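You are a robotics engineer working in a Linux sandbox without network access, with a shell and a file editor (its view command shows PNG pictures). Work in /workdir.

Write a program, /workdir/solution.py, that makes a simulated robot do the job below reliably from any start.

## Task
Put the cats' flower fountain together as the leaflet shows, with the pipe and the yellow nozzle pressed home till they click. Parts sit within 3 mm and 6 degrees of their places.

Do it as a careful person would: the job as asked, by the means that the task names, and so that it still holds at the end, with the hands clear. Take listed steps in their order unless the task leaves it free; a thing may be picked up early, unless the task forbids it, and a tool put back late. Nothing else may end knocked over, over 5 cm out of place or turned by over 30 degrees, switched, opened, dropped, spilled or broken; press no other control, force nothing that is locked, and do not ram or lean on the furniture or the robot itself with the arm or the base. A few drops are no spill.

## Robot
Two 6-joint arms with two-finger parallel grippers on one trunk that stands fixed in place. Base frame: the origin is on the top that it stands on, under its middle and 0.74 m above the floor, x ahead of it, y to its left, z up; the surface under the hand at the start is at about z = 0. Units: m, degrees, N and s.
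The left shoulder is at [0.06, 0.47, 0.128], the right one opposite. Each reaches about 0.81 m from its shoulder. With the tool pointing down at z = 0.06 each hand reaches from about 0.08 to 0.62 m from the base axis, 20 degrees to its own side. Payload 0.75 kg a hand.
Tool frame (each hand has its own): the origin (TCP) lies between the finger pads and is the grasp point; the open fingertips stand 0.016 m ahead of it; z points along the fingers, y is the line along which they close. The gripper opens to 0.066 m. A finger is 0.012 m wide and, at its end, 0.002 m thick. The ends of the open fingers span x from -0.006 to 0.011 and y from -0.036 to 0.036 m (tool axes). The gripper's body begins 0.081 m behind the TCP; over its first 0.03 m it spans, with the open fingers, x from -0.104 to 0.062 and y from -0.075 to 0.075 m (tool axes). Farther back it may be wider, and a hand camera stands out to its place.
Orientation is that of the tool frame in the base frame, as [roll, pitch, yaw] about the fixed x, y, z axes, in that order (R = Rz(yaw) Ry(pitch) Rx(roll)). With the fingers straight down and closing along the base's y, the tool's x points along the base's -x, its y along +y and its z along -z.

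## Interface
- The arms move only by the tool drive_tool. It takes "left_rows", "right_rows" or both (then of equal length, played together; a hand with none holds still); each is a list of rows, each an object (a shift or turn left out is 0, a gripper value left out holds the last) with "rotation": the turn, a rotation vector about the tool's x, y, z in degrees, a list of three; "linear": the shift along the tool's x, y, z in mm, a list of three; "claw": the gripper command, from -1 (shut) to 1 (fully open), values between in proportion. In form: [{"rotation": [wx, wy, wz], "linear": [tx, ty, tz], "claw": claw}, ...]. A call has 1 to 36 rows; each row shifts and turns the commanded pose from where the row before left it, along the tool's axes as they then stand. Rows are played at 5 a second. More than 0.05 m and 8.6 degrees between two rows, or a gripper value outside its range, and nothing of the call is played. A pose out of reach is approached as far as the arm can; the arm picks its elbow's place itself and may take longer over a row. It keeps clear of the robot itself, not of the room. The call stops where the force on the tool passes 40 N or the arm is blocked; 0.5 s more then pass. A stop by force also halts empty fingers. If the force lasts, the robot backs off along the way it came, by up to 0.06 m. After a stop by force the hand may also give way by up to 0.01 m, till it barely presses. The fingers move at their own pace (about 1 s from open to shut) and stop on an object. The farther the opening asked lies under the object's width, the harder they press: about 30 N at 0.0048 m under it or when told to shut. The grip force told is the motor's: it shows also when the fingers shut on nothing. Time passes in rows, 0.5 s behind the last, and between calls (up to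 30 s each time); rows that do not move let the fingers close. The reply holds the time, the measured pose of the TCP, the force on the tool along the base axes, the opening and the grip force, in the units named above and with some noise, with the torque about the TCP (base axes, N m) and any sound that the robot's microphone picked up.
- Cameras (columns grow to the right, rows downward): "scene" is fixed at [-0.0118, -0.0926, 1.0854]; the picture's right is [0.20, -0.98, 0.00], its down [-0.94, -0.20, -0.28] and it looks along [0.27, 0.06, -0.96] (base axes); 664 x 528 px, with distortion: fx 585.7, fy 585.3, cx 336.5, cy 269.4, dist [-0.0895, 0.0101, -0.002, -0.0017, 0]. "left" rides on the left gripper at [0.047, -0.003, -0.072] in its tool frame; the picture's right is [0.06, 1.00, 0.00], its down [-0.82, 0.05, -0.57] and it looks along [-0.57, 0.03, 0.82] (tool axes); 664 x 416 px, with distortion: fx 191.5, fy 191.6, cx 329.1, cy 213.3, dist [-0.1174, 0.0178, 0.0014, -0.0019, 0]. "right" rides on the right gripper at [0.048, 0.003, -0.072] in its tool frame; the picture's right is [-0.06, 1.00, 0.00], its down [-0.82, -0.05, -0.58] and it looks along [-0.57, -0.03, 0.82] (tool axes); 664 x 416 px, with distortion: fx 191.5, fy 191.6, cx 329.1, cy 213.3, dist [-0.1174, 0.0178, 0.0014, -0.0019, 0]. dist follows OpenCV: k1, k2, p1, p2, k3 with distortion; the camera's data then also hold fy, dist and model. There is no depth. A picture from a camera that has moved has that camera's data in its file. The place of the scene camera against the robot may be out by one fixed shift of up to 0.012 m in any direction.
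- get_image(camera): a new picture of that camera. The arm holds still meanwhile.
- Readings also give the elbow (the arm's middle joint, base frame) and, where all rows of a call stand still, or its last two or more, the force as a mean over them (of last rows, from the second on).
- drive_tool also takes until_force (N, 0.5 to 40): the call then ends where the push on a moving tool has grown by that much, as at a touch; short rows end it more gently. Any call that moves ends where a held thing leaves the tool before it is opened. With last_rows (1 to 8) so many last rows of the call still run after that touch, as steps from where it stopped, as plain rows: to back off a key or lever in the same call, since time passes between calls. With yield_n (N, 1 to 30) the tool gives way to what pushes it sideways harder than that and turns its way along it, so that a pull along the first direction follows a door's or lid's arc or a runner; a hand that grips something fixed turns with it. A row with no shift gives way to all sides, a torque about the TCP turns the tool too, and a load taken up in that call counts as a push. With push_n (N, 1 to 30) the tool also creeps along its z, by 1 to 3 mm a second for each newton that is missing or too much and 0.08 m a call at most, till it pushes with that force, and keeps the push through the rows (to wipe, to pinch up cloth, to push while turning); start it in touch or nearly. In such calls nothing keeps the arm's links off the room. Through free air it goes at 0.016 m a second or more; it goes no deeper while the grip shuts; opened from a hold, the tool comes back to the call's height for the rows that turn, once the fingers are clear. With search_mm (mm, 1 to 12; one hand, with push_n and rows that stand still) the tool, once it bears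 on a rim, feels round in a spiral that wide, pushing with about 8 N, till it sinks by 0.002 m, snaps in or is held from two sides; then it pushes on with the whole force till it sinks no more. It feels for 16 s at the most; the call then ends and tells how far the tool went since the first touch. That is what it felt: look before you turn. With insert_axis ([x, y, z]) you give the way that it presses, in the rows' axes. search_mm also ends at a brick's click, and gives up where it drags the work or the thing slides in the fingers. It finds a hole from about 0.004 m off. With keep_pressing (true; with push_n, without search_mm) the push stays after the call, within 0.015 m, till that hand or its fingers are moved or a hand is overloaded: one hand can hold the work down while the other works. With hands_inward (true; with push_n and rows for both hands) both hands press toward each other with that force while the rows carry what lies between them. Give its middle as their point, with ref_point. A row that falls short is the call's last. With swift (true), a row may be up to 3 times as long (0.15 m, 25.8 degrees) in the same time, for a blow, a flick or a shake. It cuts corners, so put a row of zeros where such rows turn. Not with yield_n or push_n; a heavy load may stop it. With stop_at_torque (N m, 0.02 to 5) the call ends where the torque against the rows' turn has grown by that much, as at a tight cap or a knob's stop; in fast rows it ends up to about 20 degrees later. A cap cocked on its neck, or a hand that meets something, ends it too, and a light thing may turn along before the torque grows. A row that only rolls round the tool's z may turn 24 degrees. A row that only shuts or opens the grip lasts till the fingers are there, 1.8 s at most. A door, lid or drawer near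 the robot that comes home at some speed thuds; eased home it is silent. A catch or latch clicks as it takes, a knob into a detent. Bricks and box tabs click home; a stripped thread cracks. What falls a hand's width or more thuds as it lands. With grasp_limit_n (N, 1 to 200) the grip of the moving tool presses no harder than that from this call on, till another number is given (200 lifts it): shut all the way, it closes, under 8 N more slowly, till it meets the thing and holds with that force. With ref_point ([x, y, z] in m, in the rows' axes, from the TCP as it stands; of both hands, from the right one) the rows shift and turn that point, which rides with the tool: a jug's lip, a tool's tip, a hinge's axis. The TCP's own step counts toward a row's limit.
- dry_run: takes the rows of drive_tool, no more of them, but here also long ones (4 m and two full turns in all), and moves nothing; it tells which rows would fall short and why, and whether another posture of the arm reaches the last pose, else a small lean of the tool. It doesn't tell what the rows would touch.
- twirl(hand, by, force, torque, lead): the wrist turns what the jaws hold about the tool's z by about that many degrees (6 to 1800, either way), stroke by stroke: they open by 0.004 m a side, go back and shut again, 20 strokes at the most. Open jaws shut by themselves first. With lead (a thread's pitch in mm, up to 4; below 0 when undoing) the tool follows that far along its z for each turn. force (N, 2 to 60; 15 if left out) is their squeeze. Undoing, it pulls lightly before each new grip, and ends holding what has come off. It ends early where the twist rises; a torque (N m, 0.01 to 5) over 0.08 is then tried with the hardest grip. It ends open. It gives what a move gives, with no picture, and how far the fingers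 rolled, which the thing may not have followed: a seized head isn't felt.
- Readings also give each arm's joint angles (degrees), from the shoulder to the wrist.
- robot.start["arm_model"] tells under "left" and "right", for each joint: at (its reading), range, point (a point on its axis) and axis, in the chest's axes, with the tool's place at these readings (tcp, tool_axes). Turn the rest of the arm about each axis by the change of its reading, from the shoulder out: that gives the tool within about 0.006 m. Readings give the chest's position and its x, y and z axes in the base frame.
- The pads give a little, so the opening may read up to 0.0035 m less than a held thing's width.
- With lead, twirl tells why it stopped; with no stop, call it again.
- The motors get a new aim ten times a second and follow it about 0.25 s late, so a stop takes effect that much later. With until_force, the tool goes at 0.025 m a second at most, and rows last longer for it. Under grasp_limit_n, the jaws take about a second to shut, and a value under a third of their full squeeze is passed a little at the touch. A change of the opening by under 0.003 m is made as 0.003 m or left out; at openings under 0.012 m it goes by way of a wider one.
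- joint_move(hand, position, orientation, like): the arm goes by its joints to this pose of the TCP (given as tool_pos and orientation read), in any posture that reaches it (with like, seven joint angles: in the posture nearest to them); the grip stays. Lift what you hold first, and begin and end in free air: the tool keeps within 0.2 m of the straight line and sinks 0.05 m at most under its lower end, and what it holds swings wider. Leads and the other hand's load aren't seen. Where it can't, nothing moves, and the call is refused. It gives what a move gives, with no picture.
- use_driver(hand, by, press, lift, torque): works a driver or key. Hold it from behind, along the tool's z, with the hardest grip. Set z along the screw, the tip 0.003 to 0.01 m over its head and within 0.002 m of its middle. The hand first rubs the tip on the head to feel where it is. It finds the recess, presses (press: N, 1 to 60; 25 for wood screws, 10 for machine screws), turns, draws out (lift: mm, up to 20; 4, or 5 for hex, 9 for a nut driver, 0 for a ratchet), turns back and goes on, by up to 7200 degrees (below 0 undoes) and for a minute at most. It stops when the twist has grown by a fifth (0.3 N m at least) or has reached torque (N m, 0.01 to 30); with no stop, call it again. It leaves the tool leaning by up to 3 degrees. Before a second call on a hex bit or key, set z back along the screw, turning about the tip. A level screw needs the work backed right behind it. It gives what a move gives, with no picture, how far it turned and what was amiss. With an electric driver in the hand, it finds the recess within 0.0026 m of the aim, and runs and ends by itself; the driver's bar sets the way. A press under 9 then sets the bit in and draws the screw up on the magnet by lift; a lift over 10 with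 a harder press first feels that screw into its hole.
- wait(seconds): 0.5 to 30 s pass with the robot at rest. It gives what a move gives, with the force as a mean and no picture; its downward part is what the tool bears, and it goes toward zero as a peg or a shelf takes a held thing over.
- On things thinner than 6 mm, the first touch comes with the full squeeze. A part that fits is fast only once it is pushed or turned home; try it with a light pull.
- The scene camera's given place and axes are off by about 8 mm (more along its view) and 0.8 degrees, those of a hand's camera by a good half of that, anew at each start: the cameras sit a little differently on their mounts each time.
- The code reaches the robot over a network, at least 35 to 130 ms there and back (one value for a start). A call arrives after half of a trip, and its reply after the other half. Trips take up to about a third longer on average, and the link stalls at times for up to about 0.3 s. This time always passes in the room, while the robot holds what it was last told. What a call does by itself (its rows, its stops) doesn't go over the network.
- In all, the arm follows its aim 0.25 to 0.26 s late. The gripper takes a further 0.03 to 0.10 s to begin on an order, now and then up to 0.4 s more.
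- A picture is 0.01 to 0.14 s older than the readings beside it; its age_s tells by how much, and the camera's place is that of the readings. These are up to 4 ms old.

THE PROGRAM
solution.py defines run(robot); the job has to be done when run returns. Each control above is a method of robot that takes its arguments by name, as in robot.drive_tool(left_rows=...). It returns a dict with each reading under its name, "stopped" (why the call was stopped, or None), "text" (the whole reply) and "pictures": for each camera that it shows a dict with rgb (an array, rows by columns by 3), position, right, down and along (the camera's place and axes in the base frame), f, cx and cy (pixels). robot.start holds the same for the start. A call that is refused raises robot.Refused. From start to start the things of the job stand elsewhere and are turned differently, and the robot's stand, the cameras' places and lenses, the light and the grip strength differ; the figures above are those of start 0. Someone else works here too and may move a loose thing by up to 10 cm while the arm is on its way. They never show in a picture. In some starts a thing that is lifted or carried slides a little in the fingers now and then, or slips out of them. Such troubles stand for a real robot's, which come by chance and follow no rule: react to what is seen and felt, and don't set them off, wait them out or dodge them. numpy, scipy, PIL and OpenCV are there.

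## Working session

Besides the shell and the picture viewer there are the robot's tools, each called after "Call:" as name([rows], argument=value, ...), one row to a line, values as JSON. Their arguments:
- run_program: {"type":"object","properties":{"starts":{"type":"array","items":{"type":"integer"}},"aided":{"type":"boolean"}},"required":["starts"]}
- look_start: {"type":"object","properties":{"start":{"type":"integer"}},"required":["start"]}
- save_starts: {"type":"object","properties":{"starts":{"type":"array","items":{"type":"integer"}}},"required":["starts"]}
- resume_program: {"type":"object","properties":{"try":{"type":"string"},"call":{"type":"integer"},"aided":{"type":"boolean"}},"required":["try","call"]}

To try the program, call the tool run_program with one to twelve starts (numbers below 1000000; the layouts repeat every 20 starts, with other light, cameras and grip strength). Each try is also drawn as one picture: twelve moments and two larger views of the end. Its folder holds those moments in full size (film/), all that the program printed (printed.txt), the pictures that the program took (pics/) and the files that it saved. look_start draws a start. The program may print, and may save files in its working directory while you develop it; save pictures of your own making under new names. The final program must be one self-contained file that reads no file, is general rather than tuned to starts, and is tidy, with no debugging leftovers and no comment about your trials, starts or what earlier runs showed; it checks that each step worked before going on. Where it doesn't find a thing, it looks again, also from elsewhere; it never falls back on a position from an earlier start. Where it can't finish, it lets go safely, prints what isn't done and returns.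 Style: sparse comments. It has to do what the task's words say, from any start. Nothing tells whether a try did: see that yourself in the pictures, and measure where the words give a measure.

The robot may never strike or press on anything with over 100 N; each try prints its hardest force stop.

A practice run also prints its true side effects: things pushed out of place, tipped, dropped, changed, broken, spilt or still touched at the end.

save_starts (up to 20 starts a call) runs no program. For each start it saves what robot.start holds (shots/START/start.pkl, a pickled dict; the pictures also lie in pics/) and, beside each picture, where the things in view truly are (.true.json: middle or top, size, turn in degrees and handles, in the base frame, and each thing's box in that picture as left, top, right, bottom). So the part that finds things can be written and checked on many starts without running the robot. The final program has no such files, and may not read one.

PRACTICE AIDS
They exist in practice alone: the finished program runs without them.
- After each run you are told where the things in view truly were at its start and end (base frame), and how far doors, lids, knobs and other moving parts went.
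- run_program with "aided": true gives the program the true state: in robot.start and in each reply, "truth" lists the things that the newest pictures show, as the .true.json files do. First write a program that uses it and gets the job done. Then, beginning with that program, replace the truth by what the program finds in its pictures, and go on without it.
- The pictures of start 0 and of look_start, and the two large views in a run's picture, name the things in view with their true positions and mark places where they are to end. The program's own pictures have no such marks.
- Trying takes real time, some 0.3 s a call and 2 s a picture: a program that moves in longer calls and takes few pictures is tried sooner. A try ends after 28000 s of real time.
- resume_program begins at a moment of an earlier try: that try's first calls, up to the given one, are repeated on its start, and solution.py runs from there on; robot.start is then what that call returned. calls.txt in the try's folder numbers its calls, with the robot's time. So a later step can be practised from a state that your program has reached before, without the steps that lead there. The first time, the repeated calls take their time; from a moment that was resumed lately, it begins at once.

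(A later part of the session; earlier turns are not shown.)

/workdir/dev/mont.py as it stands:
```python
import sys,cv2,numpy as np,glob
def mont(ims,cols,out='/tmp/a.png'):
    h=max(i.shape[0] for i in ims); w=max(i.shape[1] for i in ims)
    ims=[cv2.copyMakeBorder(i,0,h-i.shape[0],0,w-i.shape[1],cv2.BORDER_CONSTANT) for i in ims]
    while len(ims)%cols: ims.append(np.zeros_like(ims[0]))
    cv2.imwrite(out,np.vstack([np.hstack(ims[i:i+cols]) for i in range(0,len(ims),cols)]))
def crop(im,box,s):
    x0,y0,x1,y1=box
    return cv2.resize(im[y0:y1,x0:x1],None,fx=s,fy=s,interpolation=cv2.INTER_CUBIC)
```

```bash
cd /workdir && cat dev/wrap.py dev/build.py dev/sum.py dev/rel.py dev/snap.py dev/crop.py dev/sh.py dev/tr.sh; ls runs
```

```text
# ================================================================ DEV WRAPPER
import pickle, io, time, base64, traceback, zlib
np.set_printoptions(precision=1, suppress=True, linewidth=250, floatmode='fixed', sign=' ')
NAMES={'fountain basin':'basin','fountain pump':'pump','intake sponge':'sponge','filter holder':'holder','carbon filter':'filter','fountain cover':'cover','fountain flower':'flower','riser pipe':'pipe','yellow nozzle':'nozzle','flower fountain tray':'tray'}
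class D: pass
D.log=[]; D.n=0; D.truth={}; D.t=0; D.out=None; D.npic=0; D.job=None; D.tic=time.process_time()
def say(*a):
    D.out.write(' '.join(str(x) for x in a)+'\n'); D.out.flush()
class Proxy:
    def __init__(s, r): s.r=r; s.start=r.start; s.Refused=r.Refused
    def __getattr__(s, k):
        def f(**kw):
            D.n+=1
            try: rep=getattr(s.r,k)(**kw)
            except s.Refused as e:
                say('#%d REFUSED'%D.n,k,e); raise
            D.log.append((k,kw,{a:b for a,b in rep.items() if a!='pictures'}|({'pictures':{c:{x:y for x,y in p.items() if x!='rgb'} for c,p in rep['pictures'].items()}} if 'pictures' in rep else {})))
            if 'time_s' in rep: D.t=rep['time_s']
            if k=='get_image' and rep.get('truth'): D.truth=rep['truth']
            if k!='get_image':
                h='left' if 'left_rows' in kw or kw.get('hand')=='left' else 'right'
                ex={a:b for a,b in rep.items() if a not in ('text','truth','pictures','time_s','stopped') and not a.startswith(('left','right','chest'))}
                say('#%d t%.1f'%(D.n,D.t),h[0],len(kw.get(h+'_rows',[])),'grip' if 'grasp_limit_n' in kw else 'feel' if 'search_mm' in kw else {a:b for a,b in kw.items() if 'rows' not in a} or '',np.array(rep[h+'_tool_pos'])*1000,'F',np.array(rep[h+'_force']),'w%.1f'%(rep[h+'_width']*1000),rep['stopped'] or '', 'HEARD '+str(rep['heard']) if 'heard' in rep else '')
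            return rep
        return f
def true_of(part):
    th=D.truth if isinstance(D.truth,list) else D.truth.get('things',[])
    c=[t for t in th if NAMES.get(t['name'])==part.name]
    if not c: return None
    m=carry(part.world,part.shape.middle)
    return min(c,key=lambda t:norm(np.array(t['centre'])*1000-m))
def err(part):
    t=true_of(part)
    if t is None: return ''
    e=carry(part.world,part.shape.middle)-np.array(t['centre'])*1000
    return '(%.1f %.1f %.1f y%.1f t%.0f/%s)'%(*e,wrap(yaw_of(part.world)-t['yaw'],part.shape.period) if part.shape.period else 0,tilt_of(part.world),t['tilt'])
def dumps(job):
    class P(pickle.Pickler):
        def persistent_id(s,o):
            if isinstance(o,Proxy): return ('robot','')
            if isinstance(o,type) and globals().get(o.__name__) is o: return ('cls',o.__name__)
            if isinstance(o,Shape): return ('shape',[k for k,v in SHAPES.items() if v is o][0])
    b=io.BytesIO(); P(b).dump(job); return b.getvalue()
def loads(b,robot):
    class U(pickle.Unpickler):
        def persistent_load(s,i): return robot if i[0]=='robot' else globals()[i[1]] if i[0]=='cls' else SHAPES[i[1]]
    return U(io.BytesIO(b)).load()
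def brief(a):
    return 'pic' if isinstance(a,Picture) else a.name if hasattr(a,'name') else 'g(%d,%d,%d)'%(a.height,a.yaw,a.lean) if isinstance(a,Grasp) else '%s/%.0f'%(a[:3,3],yaw_of(a)) if isinstance(a,np.ndarray) and a.ndim==2 else '[%s]'%','.join(map(brief,a)) if isinstance(a,(list,tuple)) else '%.1f'%a if isinstance(a,float) else str(a)
def traced(cls,name,check=False):
    if not hasattr(cls,name): return
    f=getattr(cls,name)
    def g(s,*a,**k):
        say('==',name,*map(brief,a),'call',D.n)
        if check: open('ck_%d_%s.pkl'%(D.n,name),'wb').write(dumps((s,a,D.n)))
        try: r=f(s,*a,**k)
        except Trouble as e:
            say('== TROUBLE in',name,e); raise
        if r is not None and not isinstance(r,(Picture,list)): say('==',name,'->',brief(r))
        return r
    g.__name__=name
    setattr(cls,name,g)
for n_ in 'search fetch release set_down press seated find_fountain orient align'.split(): traced(Job,n_)
for n_ in 'advance put insert'.split(): traced(Job,n_,True)
traced(Planner,'plan')
_stroke=Arm.stroke
def stroke(s,goal):
    _stroke(s,goal); say('   miss',(s.tool.world@s.load.T-goal@s.load.T)[:3,3])
Arm.stroke=stroke
_doubt=Eyes.doubt
def doubt(s,p,part,fit):
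    f=_doubt(s,p,part,fit); p.all[part]=f; f.doubted='' if f is fit else '*%.2f'%fit.quality; return f
Eyes.doubt=doubt
_turned=Eyes.turned
def turned(s,p,part):
    v=_turned(s,p,part); say('   vote',part.name,'%.0f'%v); return v
Eyes.turned=turned
_shoot,_fit,_look,_find=Eyes.shoot,Eyes.fit,Eyes.look,Eyes.find
def shoot(s,camera):
    p=_shoot(s,camera); p.all={}; p.n=D.n; return p
def fit(s,picture,part,*a,**k):
    f=_fit(s,picture,part,*a,**k)
    if f: picture.all[part]=f
    return f
def draw(p,tag=''):
    im=cv2.resize(p.rgb[...,::-1].clip(0,255).astype(np.uint8),None,fx=2,fy=2,interpolation=cv2.INTER_CUBIC)
    for f in p.all.values():
        if f.count:
            for u,m in zip(p.project(carry(f.pose,f.edges[:,:3])),f.met): cv2.circle(im,tuple((((u+.5)*2-.5)*16).astype(int)),14,(255,0,255) if m>.3 else (0,0,255),-1,cv2.LINE_AA,4)
    cv2.imwrite('o%04d.jpg'%p.n,im if not p.camera.arm else im[:560,164:1164],[cv2.IMWRITE_JPEG_QUALITY,88])
def look(s,camera,*w,**k):
    open('s%04d.pkl'%(D.n+1),'wb').write(zlib.compress(dumps((s,camera,w)),1))
    p=_look(s,camera,*w,**k)
    say('#%d'%p.n,camera.name.upper(),*['%s%s%.2f/%d/%.1f%s%s'%(pt.name[:3],':' if pt in p.seen else '!',f.quality,f.count,f.surprise,getattr(f,'doubted',''),err(pt) if pt in w or pt.name in('basin','pipe') else '') for pt,f in p.all.items()])
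    draw(p); return p
def find(s,p,part,*a,**k):
    f=_find(s,p,part,*a,**k)
    say('   find',part.name,p.camera.name,f and '%.2f/%d'%(f.merit,f.count),part.known and (brief(part.world),err(part)))
    if f: p.all[part]=f; draw(p)
    return f
Eyes.shoot,Eyes.fit,Eyes.look,Eyes.find=shoot,fit,look,find
_run=run
def run(robot):
    D.out=open('trace.txt','w'); r=Proxy(robot)
    try:
        if RESUME:
            job,a,D.n=loads(zlib.decompress(base64.b64decode(RESUME)),r); job.on_reply(robot.start) if 'time_s' in robot.start else 0; resumed(job,*a)
        else: _run(r)
    except Exception:
        say(traceback.format_exc()); print(traceback.format_exc()[-500:])
    finally:
        pickle.dump(D.log,open('log.pkl','wb')); print('calls',D.n,'t',D.t,'cpu %.0f'%(time.process_time()-D.tic))
# build.py [final] | [ckfile expfile]
import sys,glob,base64,zlib
s=''.join(open(f).read() for f in sorted(glob.glob('/workdir/src/p[1-9]*.py')))
a=sys.argv[1:]
if a!=['final']:
    s+=open('/workdir/dev/wrap.py').read()
    s+='RESUME=%r\n'%(base64.b64encode(zlib.compress(open(a[0],'rb').read())).decode() if a and a[0]!='-' else None)
    if len(a)>1: s+=open(a[1]).read()
open('/workdir/solution.py','w').write(s); compile(s,'s','exec')
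# sum.py 'glob': one block per run: attempts per part, troubles, final truth errors
import sys,re,glob,pickle,numpy as np
NAMES={'fountain basin':'basin','fountain pump':'pump','intake sponge':'sponge','filter holder':'holder','carbon filter':'filter','fountain cover':'cover','fountain flower':'flower','riser pipe':'pipe','yellow nozzle':'nozzle'}
for run in sorted(glob.glob('/workdir/runs/'+sys.argv[1])):
    out=run.split('start')[-1]+':'; n=0; F=0
    for l in open(run+'/trace.txt'):
        m=re.match(r'#(\d+)',l)
        if m: n=int(m.group(1))
        w=l.split()
        if l.startswith('== advance'): out+=' |%s@%s'%(w[2][:3],w[-1])
        elif l.startswith('== plan ->') and 'fetching' in locals() and fetching: out+=' '+re.sub(r'\[(.).*?,g(\(.*?\)).*',r'\1\2',w[3]); fetching=False
        elif l.startswith('== fetch') and 'call' in l: fetching=True
        elif l.startswith('== insert') and 'call' in l: out+=' i'
        elif l.startswith('   miss'): out+='.'
        elif l.startswith('== set_down') and 'call' in l: out+=' DOWN'
        elif l.startswith('== search') and 'call' in l and n>40: out+=' SEARCH%d'%n
        elif l.startswith('== seated -> False'): out+=' UNSEATED%d'%n
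        elif l.startswith('== TROUBLE in advance'): out+=' T%d<%s>'%(n,' '.join(w[4:])[-34:])
        elif l.startswith('Traceback'): out+=' CRASH'
        elif m and ' t' in l[:8]:
            if ' feel ' in l: out+=' feel'
            if 'HEARD' in l: out+=' %s(%s)'%(l.split('HEARD ')[1].strip(),re.search(r'F \[.*?(-?[\d.]+)\]',l).group(1))
            if 'stopped' in l: out+=' STOP%d'%n
    print(out,'end',n)
# rel.py run a b part[,part]: truth in the basin's frame at each picture
import sys,glob,pickle,numpy as np
NAMES={'fountain basin':'basin','fountain pump':'pump','intake sponge':'sponge','filter holder':'holder','carbon filter':'filter','fountain cover':'cover','fountain flower':'flower','riser pipe':'pipe','yellow nozzle':'nozzle'}
run=glob.glob('/workdir/runs/'+sys.argv[1].replace('_','_start'))[0]; L=pickle.load(open(run+'/log.pkl','rb')); B=None; last=None
off=int(open(run+'/trace.txt').read().split('\n#' if open(run+'/trace.txt').read(1)!='#' else '#',1)[1].split()[0])-1
for n,(k,kw,r) in enumerate(L,1+off):
    if k!='get_image': continue
    for t in r.get('truth',[]):
        if t['name']=='fountain basin': B=t
    if B is None or not int(sys.argv[2])<=n<=int(sys.argv[3]): continue
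    s=''
    for t in r.get('truth',[]):
        if NAMES.get(t['name'],'?') in sys.argv[4].split(','):
            a=np.radians(B['yaw']); d=(np.array(t['centre'])-B['centre'])*1e3
            if np.hypot(d[0],d[1])<float(sys.argv[5] if len(sys.argv)>5 else 120): s+=' %s(%.1f %.1f z%.0f-%.0f y%.0f t%d)'%(NAMES[t['name']][:3],d[0]*np.cos(a)+d[1]*np.sin(a),-d[0]*np.sin(a)+d[1]*np.cos(a),*np.array(t['foot_top_z'])*1e3,(t['yaw']-B['yaw']+90)%180-90,t['tilt'])
    if s and s!=last: print(n,s,end=';')
    last=s or last
print()
from lib import *
import zlib,io,os
class Mock:
    def get_image(s,camera): return s.rep
def loads(f,robot=None):
    class U(pickle.Unpickler):
        def persistent_load(s,i): return robot if i[0]=='robot' else globals()[i[1]] if i[0]=='cls' else SHAPES[i[1]]
    b=open(f,'rb').read()
    return U(io.BytesIO(b if 'ck_' in f else zlib.decompress(b))).load()
LOG={}; PICS={}
def get(run,n,kind='t'):
    run=run if run[0]=='/' else '/workdir/runs/'+run
    if run not in LOG:
        LOG[run]=pickle.load(open(run+'/log.pkl','rb'))
        fs=sorted((f for f in glob.glob(run+'/pics/*.png') if '/000_' not in f),key=lambda f:int(os.path.basename(f).split('_')[0]))
        PICS[run]=dict(zip([i+1 for i,l in enumerate(LOG[run]) if l[0]=='get_image'],fs))
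    r=Mock(); e,cam,extra=loads(f'{run}/{kind}{n:04d}.pkl',r); log=LOG[run]
    k,kw,rep=log[n-1] if not isinstance(log,dict) else log[n]
    shot=dict(rep['pictures'][cam.name]); shot['rgb']=cv2.imread(PICS[run][n])[...,::-1]
    r.rep={'pictures':{cam.name:shot}}; e.truth=rep.get('truth',[])
    return e,cam,extra
def numbers(run,kind='t'): return sorted(int(f[-8:-4]) for f in glob.glob(f'/workdir/runs/{run}/{kind}[0-9]*.pkl'))
def labels(sh):
    lab={}
    for bi,bl in enumerate(sh.blocks):
        ks=bl.kinds
        for k in ks:
            bl.kinds=k
            for r_ in bl.edges(sh.pitch): lab[r_[:13].round(2).tobytes()]='%d%s'%(bi,k)
        bl.kinds=ks
    return lab
# crop.py run:n:part[:halfmm] ...   raw crops around a part
from snap import *
ims=[]
for spec in sys.argv[1:]:
    run,n,name,*h=spec.split(':'); run=[os.path.basename(r) for r in glob.glob('/workdir/runs/'+run.replace('_','_start'))][0]
    e,cam,_=get(run,int(n),'t' if numbers(run,'t') else 's'); p=e.shoot(cam); part=[q for q in e.parts if q.name==name][0]
    T=e.belief.expect(part,cam)[0]; uv=p.project(carry(T,part.shape.hull)); c=(uv.min(0)+uv.max(0))/2; S=400; s=S/2/max((uv.max(0)-uv.min(0)).max()/2*(float(h[0]) if h else 1.3)+6,18)
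    M=np.array([[s,0,S/2-s*c[0]],[0,s,S/2-s*c[1]]]); im=cv2.warpAffine(np.ascontiguousarray(e.robot.rep['pictures'][cam.name]['rgb'][...,::-1]),M,(S,S),flags=cv2.INTER_CUBIC)
    cv2.putText(im,spec,(4,14),0,.5,(0,0,255),1); ims.append(im)
mont(ims,4)
import sys,glob
from mont import *
run=glob.glob('/workdir/runs/%s'%sys.argv[1])[0]
ims=[]
for a in sys.argv[2:]:
    im=cv2.imread('%s/o%04d.jpg'%(run,int(a)))
    im=im[:480,100:900] if im.shape[0]<600 else im[200:900,100:1250]; im=cv2.resize(im,(800,480)); cv2.putText(im,a,(5,20),0,.7,(255,255,255),2); ims.append(im)
mont(ims,2)
#!/bin/bash
# tr.sh run from to keep-regex : trace lines by call number, only the fits of the named parts
python3 - "$@" <<'P'
import sys,re,glob
run=glob.glob('/workdir/runs/'+sys.argv[1])[0]; a,b=int(sys.argv[2]),int(sys.argv[3]); keep=sys.argv[4].split(',') if len(sys.argv)>4 else None; n=0
for l in open(run+'/trace.txt'):
    m=re.match(r'#(\d+)',l)
    if m: n=int(m.group(1))
    if not a<=n<=b or re.match(r'(left|right|chest)',l): continue
    if keep: l=re.sub(r' (bas|pum|spo|pip|hol|fil|cov|flo|noz)[:!][\d./]+(\([^)]*\))?',lambda m:m.group(0) if m.group(1) in keep else '',l)
    l=re.sub(r"'insert_axis': \[[^]]*\]",'',l).replace("; the commanded pose is now the measured one",'').replace("{'grasp_limit_n': 200}",'grip'); l=re.sub(r"'stopped in row[^}]*","",l); l=re.sub(r' +',' ',l).replace('[ ','[')
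    print(l.rstrip()[:300])
P
002_start0
003_start0
004_start0
005_start0
006_start0
007_start1
007_start10
008_start6
009_start6
009_start7
010_start100
010_start101
010_start107
010_start110
010_start111
010_start6
011_start100
011_start101
011_start106
011_start107
011_start110
011_start111
012_start100
```

View /workdir/start0/pics/000_scene.png

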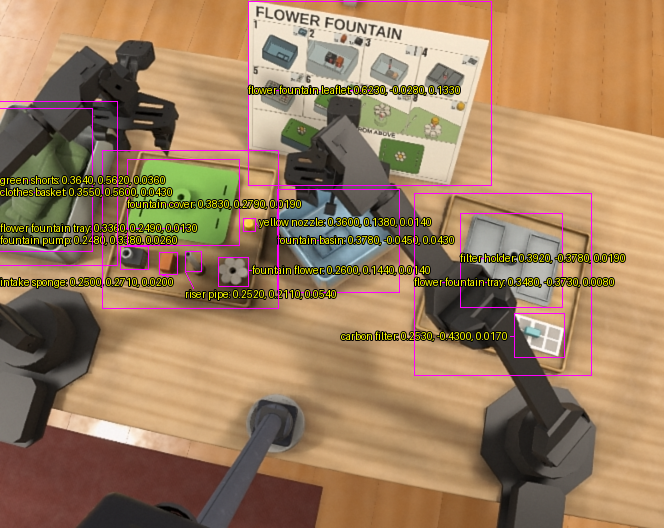

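```bash
cd /workdir && export OMP_NUM_THREADS=1 && python3 dev/sum.py '011_*'; dev/tr.sh 011_start110 150 260 hol,bas,pip
```

```text
100: |pum@27 l(24,180,20)...... i |->@True |spo@63 l(24,0,10).... i.... i. i |->@True |pip@117 l(38,330,30)...... i snap(18.9) |->@True |hol@169 r(21,105,10)...... i...... i... i...... i |->@True |fil@288 r(19,270,10)...... i |->@True |fil@324 r(19,270,10).... i |->@True |cov@359 l(22,345,30)...... i. i.... i |->@True |flo@459 r(15,240,38).... i |->@True |noz@505 l(12,120,30)...... i snap(15.0) |->@True end 554
101: |pum@31 l(24,0,0)... i |->@True |spo@65 l(24,0,10)..... i..... i |->@True |pip@111 l(38,90,10)...... i snap(20.6) |->@True |hol@161 r(21,45,0).. i...... i... i..... i.. i...... i..... i... i...... i..... i T320<the holder does not go in> |hol@320...... i...... i. i...... i...... i... i.. i.... i...... i.. i |->@True |fil@446 r(19,180,-10)... i |->@True |fil@483 r(19,180,0). i |->@True |cov@516 l(22,75,10)..... i |->@True |flo@568 l(15,0,10)...... i |->@True |noz@615 l(12,75,10)...... i snap(20.5) |->@True end 663
106: |pum@30 l(24,90,0)...... i |->@True |spo@67 l(24,0,0).. i |->@True |pip@101 l(38,225,0)... i snap(20.8) |->@True |hol@147 r(21,165,20)... i.. i...... i...... i |->@True |fil@257 r(19,180,10). i |->@True |fil@289 r(19,180,0) DOWN |->@False |fil@312 l(19,180,0).... i |->@True |cov@347 l(22,75,0) STOP364 T368<ver has slipped out of the fingers> |cov@368 SEARCH368 l(22,75,0).... i |->@True |flo@425 l(15,0,0)... i..... i |->@True |noz@483 l(12,60,0).. i snap(19.9) |->@True end 527
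107: |pum@28 l(24,90,0)...... i |->@True |spo@65 l(24,0,10). i |->@True |pip@97 l(38,105,0)... i snap(23.4) |->@True |hol@143 r(21,165,30).... i |->@True |fil@201 r(19,180,10).. i |->@True |fil@235 r(19,180,0) DOWN |->@False |fil@260 l(19,180,0)... i |->@True |cov@294 l(22,45,0).. i.... i |->@True |flo@358 l(15,60,0).. i |->@True |noz@402 l(12,90,0)..... i snap(20.6) |->@True end 449
110: |pum@25 l(24,90,-10)... i... i... i..... i |->@True |spo@90 l(24,0,0)... i |->@True |pip@124 l(38,105,10)... i snap(17.4) |->@True |hol@169 r(21,120,0)... i..... i...... i.. i...... i |->@True |fil@305 r(19,180,0)... i |->@True |fil@343 r(19,270,38)...... i |->@True |cov@378 l(22,45,10).. i |->@True |flo@430 l(15,60,10)... i |->@True |noz@475 l(12,150,10)..... i snap(20.9) |->@True end 523
111: |pum@25 l(24,0,0) DOWN |->@False |pum@48 r(24,0,0) T55<the pump is not where it was> |pum@55 SEARCH55 r(24,180,0)...... i..... i feel STOP101... i.... i... i feel STOP128 |->@True |spo@134 l(24,0,0) DOWN |->@False |spo@158 r(24,180,0)... i |->@True |pip@195 r(38,225,38)... i..... i feel STOP231 snap(18.4) |->@True |hol@248 r(21,120,0)... i |->@True |fil@303 r(19,180,0) STOP319 T319<anded pose is now the measured one> |fil@319 SEARCH319 T434<not found: filter> |fil@434 SEARCH434 T550<not found: filter> |fil@550 SEARCH550 T666<not found: filter> |fil@666 SEARCH666 T782<not found: filter> |fil@782 SEARCH782 T898<not found: filter> |fil@898 SEARCH898 T1008<d can take the filter to its place> CRASH end 1008
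#150 t271.3 l 8 [301.3 -26.5 100.2] F [0.7 -1.6 3.8] w11.0
 miss [0.7 0.4 0.6]
#151 t273.5 l 8 [299.7 -26.1 99.2] F [0.8 -2.9 2.6] w11.0
 miss [-0.7 0.7 -0.4]
#152 t275.7 l 8 [301.5 -26.7 99.3] F [0.9 -1.6 2.6] w11.0
 miss [0.6 -0.1 -0.4]
== insert pipe left [left,right] 0 call 152
#153 t277.3 l 5 [300.9 -26.9 95.8] F [2.3 -2.6 4.6] w11.0
#154 t278.9 l 5 [300.6 -26.9 93.8] F [1.6 -1.5 3.4] w11.0
#155 t280.4 l 5 [300.2 -26.6 88.1] F [1.4 -3.4 2.3] w11.0
#156 t281.6 l 3 [300.4 -27.0 88.4] F [-7.6 12.0 -0.7] w11.0
#157 t283.2 l 5 [301.3 -27.8 88.0] F [4.0 -7.5 10.2] w11.0
== press pipe left call 157
#158 t284.8 l 5 [301.3 -27.7 87.9] F [-0.9 3.3 8.7] w11.0
#159 t286.4 l 5 [301.2 -26.9 87.8] F [-2.5 5.9 11.7] w11.0
#160 t287.9 l 5 [300.9 -26.8 87.5] F [-1.0 1.6 16.3] w11.0
#161 t289.5 l 5 [299.7 -25.4 83.9] F [-3.1 4.4 17.4] w11.0 HEARD snap
#162 t291.1 l 5 [300.0 -25.4 84.3] F [5.7 -9.7 5.1] w11.0
#163 LEFT bas:0.67/73/1.9(-3.7 0.4 -0.1 y0.6 t0/0) pip!0.60/35/1.9(-3.6 0.0 -1.6 y0.0 t1/1)
#164 RIGHT bas:0.69/195/1.5(-3.7 0.4 -0.1 y0.6 t0/0) hol:0.95/70/0.6
== insert -> True
== release left basin call 164
#165 t293.5 l 3 grip [299.7 -24.6 82.0] F [4.3 -6.9 1.6] w25.8
#166 t295.7 l 8 [300.4 -24.7 108.0] F [1.2 0.0 -5.0] w25.8
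#167 LEFT bas:0.66/147/1.8(-3.7 0.4 -0.2 y0.6 t0/0) pip:0.70/88/1.8(-4.4 1.8 1.4 y0.0 t0/0) hol:0.71/83/0.6
#168 t298.4 l 6 [298.9 -23.9 177.9] F [-7.5 14.6 -5.1] w25.8
#169 LEFT bas:0.81/218/1.4(-3.7 0.4 -0.2 y0.6 t0/0) pip:0.74/88/0.9(-4.2 1.4 1.2 y0.0 t0/0) hol:0.86/121/1.3
== seated pipe [pic,pic] call 169
== seated -> True
== advance -> True
== advance holder call 169
== fetch holder call 169
== plan holder [300.3 -21.6 54.3]/85 call 169
== plan -> [right,g(21,120,0),[300.3 -21.6 54.3]/85]
#170 t306.6 l 19 [281.2 431.3 243.4] F [0.0 -1.7 -4.0] w25.8
#171 t310.0 r 14 [407.0 -314.6 179.8] F [-8.5 -3.1 -3.4] w66.1
#172 t311.4 r 3 grip [407.5 -315.0 180.2] F [-4.1 -1.0 -1.2] w40.9
#173 RIGHT bas:0.79/49/1.9(-3.7 0.6 -0.2 y0.6 t0/0) hol:0.99/197/0.9(-1.9 -0.0 -0.5 y0.0 t0/0)
#174 t314.5 r 11 [404.7 -311.1 78.1] F [0.8 -0.8 3.2] w40.9
#175 RIGHT hol:0.99/150/1.3(-1.9 0.0 -0.5 y0.0 t0/0)
#176 t316.4 r 5 [406.8 -312.1 43.7] F [0.2 1.3 3.1] w40.9
#177 RIGHT hol:0.96/123/1.8(-1.9 0.1 -0.5 y0.0 t0/0)
#178 t317.8 r 3 [405.6 -313.4 32.2] F [1.6 0.8 3.9] w40.9
#179 RIGHT hol:0.96/115/2.3(-1.9 0.1 -0.4 y0.0 t0/0)
#180 RIGHT hol:0.96/115/1.2(-1.9 0.2 -0.4 y0.0 t0/0)
#181 t319.6 r 3 grip [405.5 -313.4 31.5] F [2.9 0.8 4.4] w26.4
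#182 t321.8 r 8 [404.4 -313.0 55.8] F [0.5 0.2 -8.2] w26.4
#183 RIGHT hol:0.96/106/0.6(-1.9 0.1 0.6 y-0.1 t0/0)
#184 t324.5 r 9 [403.0 -314.5 178.0] F [1.2 -0.4 -7.1] w26.4
== plan holder [300.4 -21.3 54.4]/85 call 184
== plan -> [right,g(21,120,0),[300.4 -21.3 54.4]/-95]
== put holder right call 184
#185 t332.4 l 19 [251.4 96.1 231.4] F [-2.9 6.1 -2.0] w25.8
#186 LEFT bas:0.75/284/3.4(-3.5 0.7 -0.1 y0.6 t0/0) pip:0.74/88/0.4(-3.7 1.1 0.5 y0.0 t0/0) hol!0.46/66/0.1
#187 t336.3 r 14 [304.9 -16.1 177.8] F [-7.4 -16.1 -7.0] w26.4
#188 RIGHT hol:0.84/104/0.7(-4.7 -0.2 0.6 y0.6 t1/1)
#189 LEFT bas:0.72/178/1.2(-3.5 0.6 -0.1 y0.6 t0/0) hol:0.68/127/2.2(-4.0 0.1 0.4 y0.5 t1/1)
#190 t338.9 r 3 [310.0 -17.5 173.8] F [7.1 13.7 3.0] w26.4
#191 RIGHT hol:0.84/103/0.3(-4.1 -0.1 0.7 y-0.2 t0/0)
#192 LEFT bas:0.71/179/1.2(-3.5 0.6 -0.1 y0.6 t0/0) hol:0.71/127/0.9(-4.0 0.0 0.6 y-0.2 t0/0)
#193 t341.6 r 4 [307.2 -16.7 160.7] F [10.0 16.7 2.0] w26.4
#194 RIGHT hol:0.80/103/0.2(-4.0 -0.2 0.8 y0.5 t0/0)
#195 LEFT bas:0.66/162/0.8(-3.5 0.6 -0.1 y0.6 t0/0) hol:0.77/138/1.3(-4.0 -0.1 0.6 y0.5 t0/0)
== align holder right 82.5 call 195
#196 t344.7 r 8 [307.9 -18.1 161.9] F [7.8 14.9 2.8] w26.4
 miss [1.1 -0.7 0.3]
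#197 t346.9 r 8 [307.3 -17.3 158.6] F [9.0 16.8 1.8] w26.4
 miss [0.4 -0.1 -3.0]
#198 t349.1 r 8 [306.6 -17.0 161.0] F [8.8 16.6 1.6] w26.4
 miss [-0.2 0.2 -0.6]
== insert holder right [right,left] 0 call 198
#199 t350.7 r 5 [306.1 -16.5 158.9] F [7.4 14.6 2.5] w26.4
#200 t352.5 r 6 [306.3 -18.8 154.7] F [0.6 1.5 -3.2] w26.4
#201 t354.0 r 5 [306.0 -17.6 154.3] F [-1.5 -3.5 0.5] w26.4
#202 t356.2 r 8 [306.7 -17.2 145.1] F [2.7 6.6 1.8] w26.4
#203 t358.0 r 6 [306.8 -18.1 140.4] F [-1.3 -3.0 -2.0] w26.4
#204 t360.0 r 7 [305.7 -17.5 134.1] F [6.1 11.0 1.3] w26.4
#205 t362.0 r 7 [306.6 -16.9 128.9] F [2.6 5.3 2.0] w26.4
#206 t364.2 r 8 [306.6 -17.0 123.8] F [0.9 3.7 2.0] w26.4
#207 t366.4 r 8 [306.8 -16.4 120.0] F [0.8 1.8 2.3] w26.4
== insert -> False
#208 t370.6 r 18 [306.1 -16.5 165.5] F [-5.5 -11.3 -6.2] w26.4
#209 RIGHT hol:0.83/109/1.7*0.63(-4.2 0.1 1.1 y0.2 t1/0)
#210 LEFT bas:0.69/159/1.0(-3.5 0.6 -0.1 y0.6 t0/0) hol:0.74/142/1.2(-4.1 0.4 1.0 y0.2 t1/0)
== align holder right 82.5 call 210
#211 t374.6 r 8 [307.5 -16.8 170.8] F [6.4 12.2 2.1] w26.4
 miss [0.6 0.8 3.9]
#212 t376.7 r 8 [306.1 -17.2 170.2] F [3.0 7.8 2.5] w26.4
 miss [-0.8 0.2 3.3]
#213 t378.9 r 8 [306.9 -17.1 168.6] F [4.1 8.3 2.8] w26.4
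 miss [0.0 0.2 1.7]
#214 t381.1 r 8 [306.3 -17.3 163.8] F [6.0 12.7 2.0] w26.4
 miss [-0.6 -0.1 -3.1]
#215 t383.3 r 8 [306.5 -16.9 168.3] F [4.0 10.8 3.6] w26.4
 miss [-0.3 0.4 1.4]
== insert holder right [right,left] 1 call 215
#216 t384.9 r 5 [306.5 -17.7 161.3] F [3.9 9.5 1.4] w26.4
#217 t386.2 r 4 [307.4 -16.1 161.5] F [4.1 5.7 0.1] w26.4
#218 t387.8 r 5 [306.6 -17.5 154.5] F [4.2 7.7 -1.5] w26.4
#219 t389.2 r 4 [306.5 -17.5 152.3] F [6.9 11.7 2.2] w26.4
#220 t391.0 r 6 [306.5 -17.8 144.6] F [6.7 14.6 1.0] w26.4
#221 t392.5 r 5 [306.8 -17.7 139.6] F [6.5 11.5 1.5] w26.4
#222 t394.3 r 6 [307.1 -18.0 133.3] F [6.6 11.8 1.7] w26.4
#223 t395.9 r 5 [305.6 -18.4 124.6] F [-3.4 -2.8 -0.6] w26.4
#224 t397.5 r 5 [307.0 -17.4 122.7] F [2.7 4.7 1.1] w26.4
#225 t398.7 r 3 [307.0 -17.5 121.0] F [3.3 5.5 1.6] w26.4
#226 RIGHT bas:0.96/27/2.4(-3.5 0.6 -0.1 y0.6 t0/0) pip:0.74/30/1.5(-3.6 0.7 0.4 y0.0 t0/0) hol:0.80/97/2.3(-3.2 -0.1 0.3 y0.8 t0/0)
#227 LEFT bas:0.78/112/2.5*0.60(0.2 -2.8 0.5 y0.8 t0/0) hol:0.88/135/1.7(-3.0 0.2 0.2 y0.7 t0/0)
#228 t402.3 r 8 [308.2 -20.0 114.6] F [5.7 15.4 2.9] w26.4
#229 t404.3 r 7 [308.2 -19.9 112.0] F [0.6 6.1 8.5] w26.4
#230 RIGHT bas!0.75/105/5.5(-1.0 -1.2 1.0 y0.8 t0/0) pip:0.63/38/3.8(-3.4 0.0 1.6 y0.0 t1/1) hol:0.95/100/0.7*0.90(-3.5 0.1 0.5 y0.7 t3/4)
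#231 LEFT bas:0.57/151/2.4(-0.7 -1.1 0.9 y0.7 t1/0) hol:0.90/74/0.8(-3.4 0.2 0.5 y0.7 t3/4)
== insert -> False
#232 t410.4 r 22 [308.7 -18.2 170.2] F [-7.9 -14.7 -6.1] w26.4
#233 RIGHT hol:0.82/111/0.1(-3.8 0.6 0.9 y0.7 t3/4)
#234 LEFT bas:0.61/165/1.3(-3.6 0.8 0.3 y0.9 t0/0)*0.61(-3.9 1.3 0.3 y0.8 t1/0) hol:0.71/133/0.6(-3.8 0.7 0.9 y0.7 t3/4)
== align holder right 82.5 call 234
#235 t414.1 r 8 [309.3 -17.0 167.4] F [6.1 10.2 2.6] w26.4
 miss [1.0 1.2 0.6]
#236 t416.3 r 8 [309.8 -18.8 165.4] F [4.8 8.7 1.6] w26.4
 miss [1.4 -0.8 -1.4]
#237 t418.4 r 8 [307.9 -17.1 165.9] F [5.8 10.7 2.4] w26.4
 miss [-0.5 0.9 -0.9]
#238 t420.6 r 8 [307.2 -17.4 163.5] F [8.9 16.4 2.3] w26.4
 miss [-1.3 0.5 -3.3]
#239 t422.8 r 8 [309.4 -19.2 165.7] F [8.8 15.0 2.5] w26.4
 miss [1.0 -1.3 -1.1]
#240 t425.0 r 8 [308.6 -18.0 165.8] F [8.1 16.3 2.6] w26.4
 miss [0.2 -0.0 -1.0]
== insert holder right [right,left] 2 call 240
#241 t426.6 r 5 [308.5 -18.1 162.9] F [10.3 16.4 2.7] w26.4
#242 t428.2 r 5 [308.6 -17.7 158.8] F [7.5 10.3 2.1] w26.4
#243 t429.5 r 4 [308.4 -18.0 156.3] F [8.8 15.9 2.5] w26.4
#244 t431.3 r 6 [307.7 -17.8 149.3] F [4.1 7.0 1.8] w26.4
#245 t433.1 r 6 [308.0 -18.0 142.4] F [4.5 7.3 2.0] w26.4
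#246 t434.7 r 5 [307.9 -17.7 137.5] F [4.7 6.7 1.7] w26.4
#247 t436.5 r 6 [308.7 -17.7 136.0] F [-0.9 -2.1 0.7] w26.4
== insert -> False
#248 t439.9 r 14 [308.0 -18.1 171.0] F [-6.9 -11.6 -6.1] w26.4
#249 RIGHT hol:0.80/110/0.2(-3.6 0.8 0.9 y-0.1 t0/0)
#250 LEFT bas:0.73/167/1.8(-3.4 0.7 0.2 y0.8 t0/0) hol:0.74/137/1.2(-3.4 0.9 1.2 y-0.1 t0/1)
== align holder right 82.5 call 250
#251 t443.4 r 8 [305.5 -17.8 169.0] F [6.6 13.9 3.2] w26.4
 miss [-0.1 0.1 2.5]
#252 t445.6 r 8 [305.9 -17.6 167.3] F [6.9 13.8 2.7] w26.4
 miss [0.3 0.3 0.8]
== insert holder right [right,left] 3 call 252
#253 t447.2 r 5 [304.1 -17.6 164.0] F [5.3 7.5 2.8] w26.4
#254 t448.8 r 5 [304.0 -18.0 160.9] F [4.9 9.1 2.8] w26.4
#255 t450.4 r 5 [304.6 -18.0 154.6] F [3.7 8.0 2.2] w26.4
#256 t451.7 r 4 [305.8 -18.0 149.6] F [8.6 16.8 2.0] w26.4
#257 t453.3 r 5 [305.2 -17.4 144.8] F [2.8 7.3 0.1] w26.4
#258 t455.1 r 6 [305.2 -18.5 137.8] F [5.5 10.7 1.7] w26.4
#259 t456.7 r 5 [305.7 -18.1 132.2] F [3.2 6.1 1.1] w26.4
#260 t458.3 r 5 [305.2 -18.8 128.2] F [-3.3 -5.6 -1.2] w26.4
```

```bash
cd /workdir/dev && export OMP_NUM_THREADS=1 && python3 sh.py 011_start110 210 227 226 231; python3 rel.py 011_110 198 305 holder
```

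```text
211  hol(2.0 0.2 z134-162 y0 t0);212  hol(2.0 0.2 z134-163 y0 t0);228  hol(1.0 0.1 z90-118 y0 t0);229  hol(1.0 0.1 z90-117 y0 t0);232  hol(-0.8 -2.1 z77-113 y0 t4);235  hol(0.3 -3.0 z135-172 y0 t4);251  hol(0.1 -1.0 z140-169 y1 t0);252  hol(0.1 -1.0 z140-169 y1 t1);265  hol(-0.2 2.0 z91-119 y0 t0);266  hol(-0.2 2.0 z91-118 y0 t0);270  hol(1.0 0.1 z73-113 y1 t5);273  hol(-0.1 1.0 z130-168 y1 t4);291  hol(2.0 0.2 z87-116 y0 t1);301  hol(-0.9 -1.1 z54-81 y0 t0);302  hol(-0.8 -2.1 z54-81 y0 t0);
```

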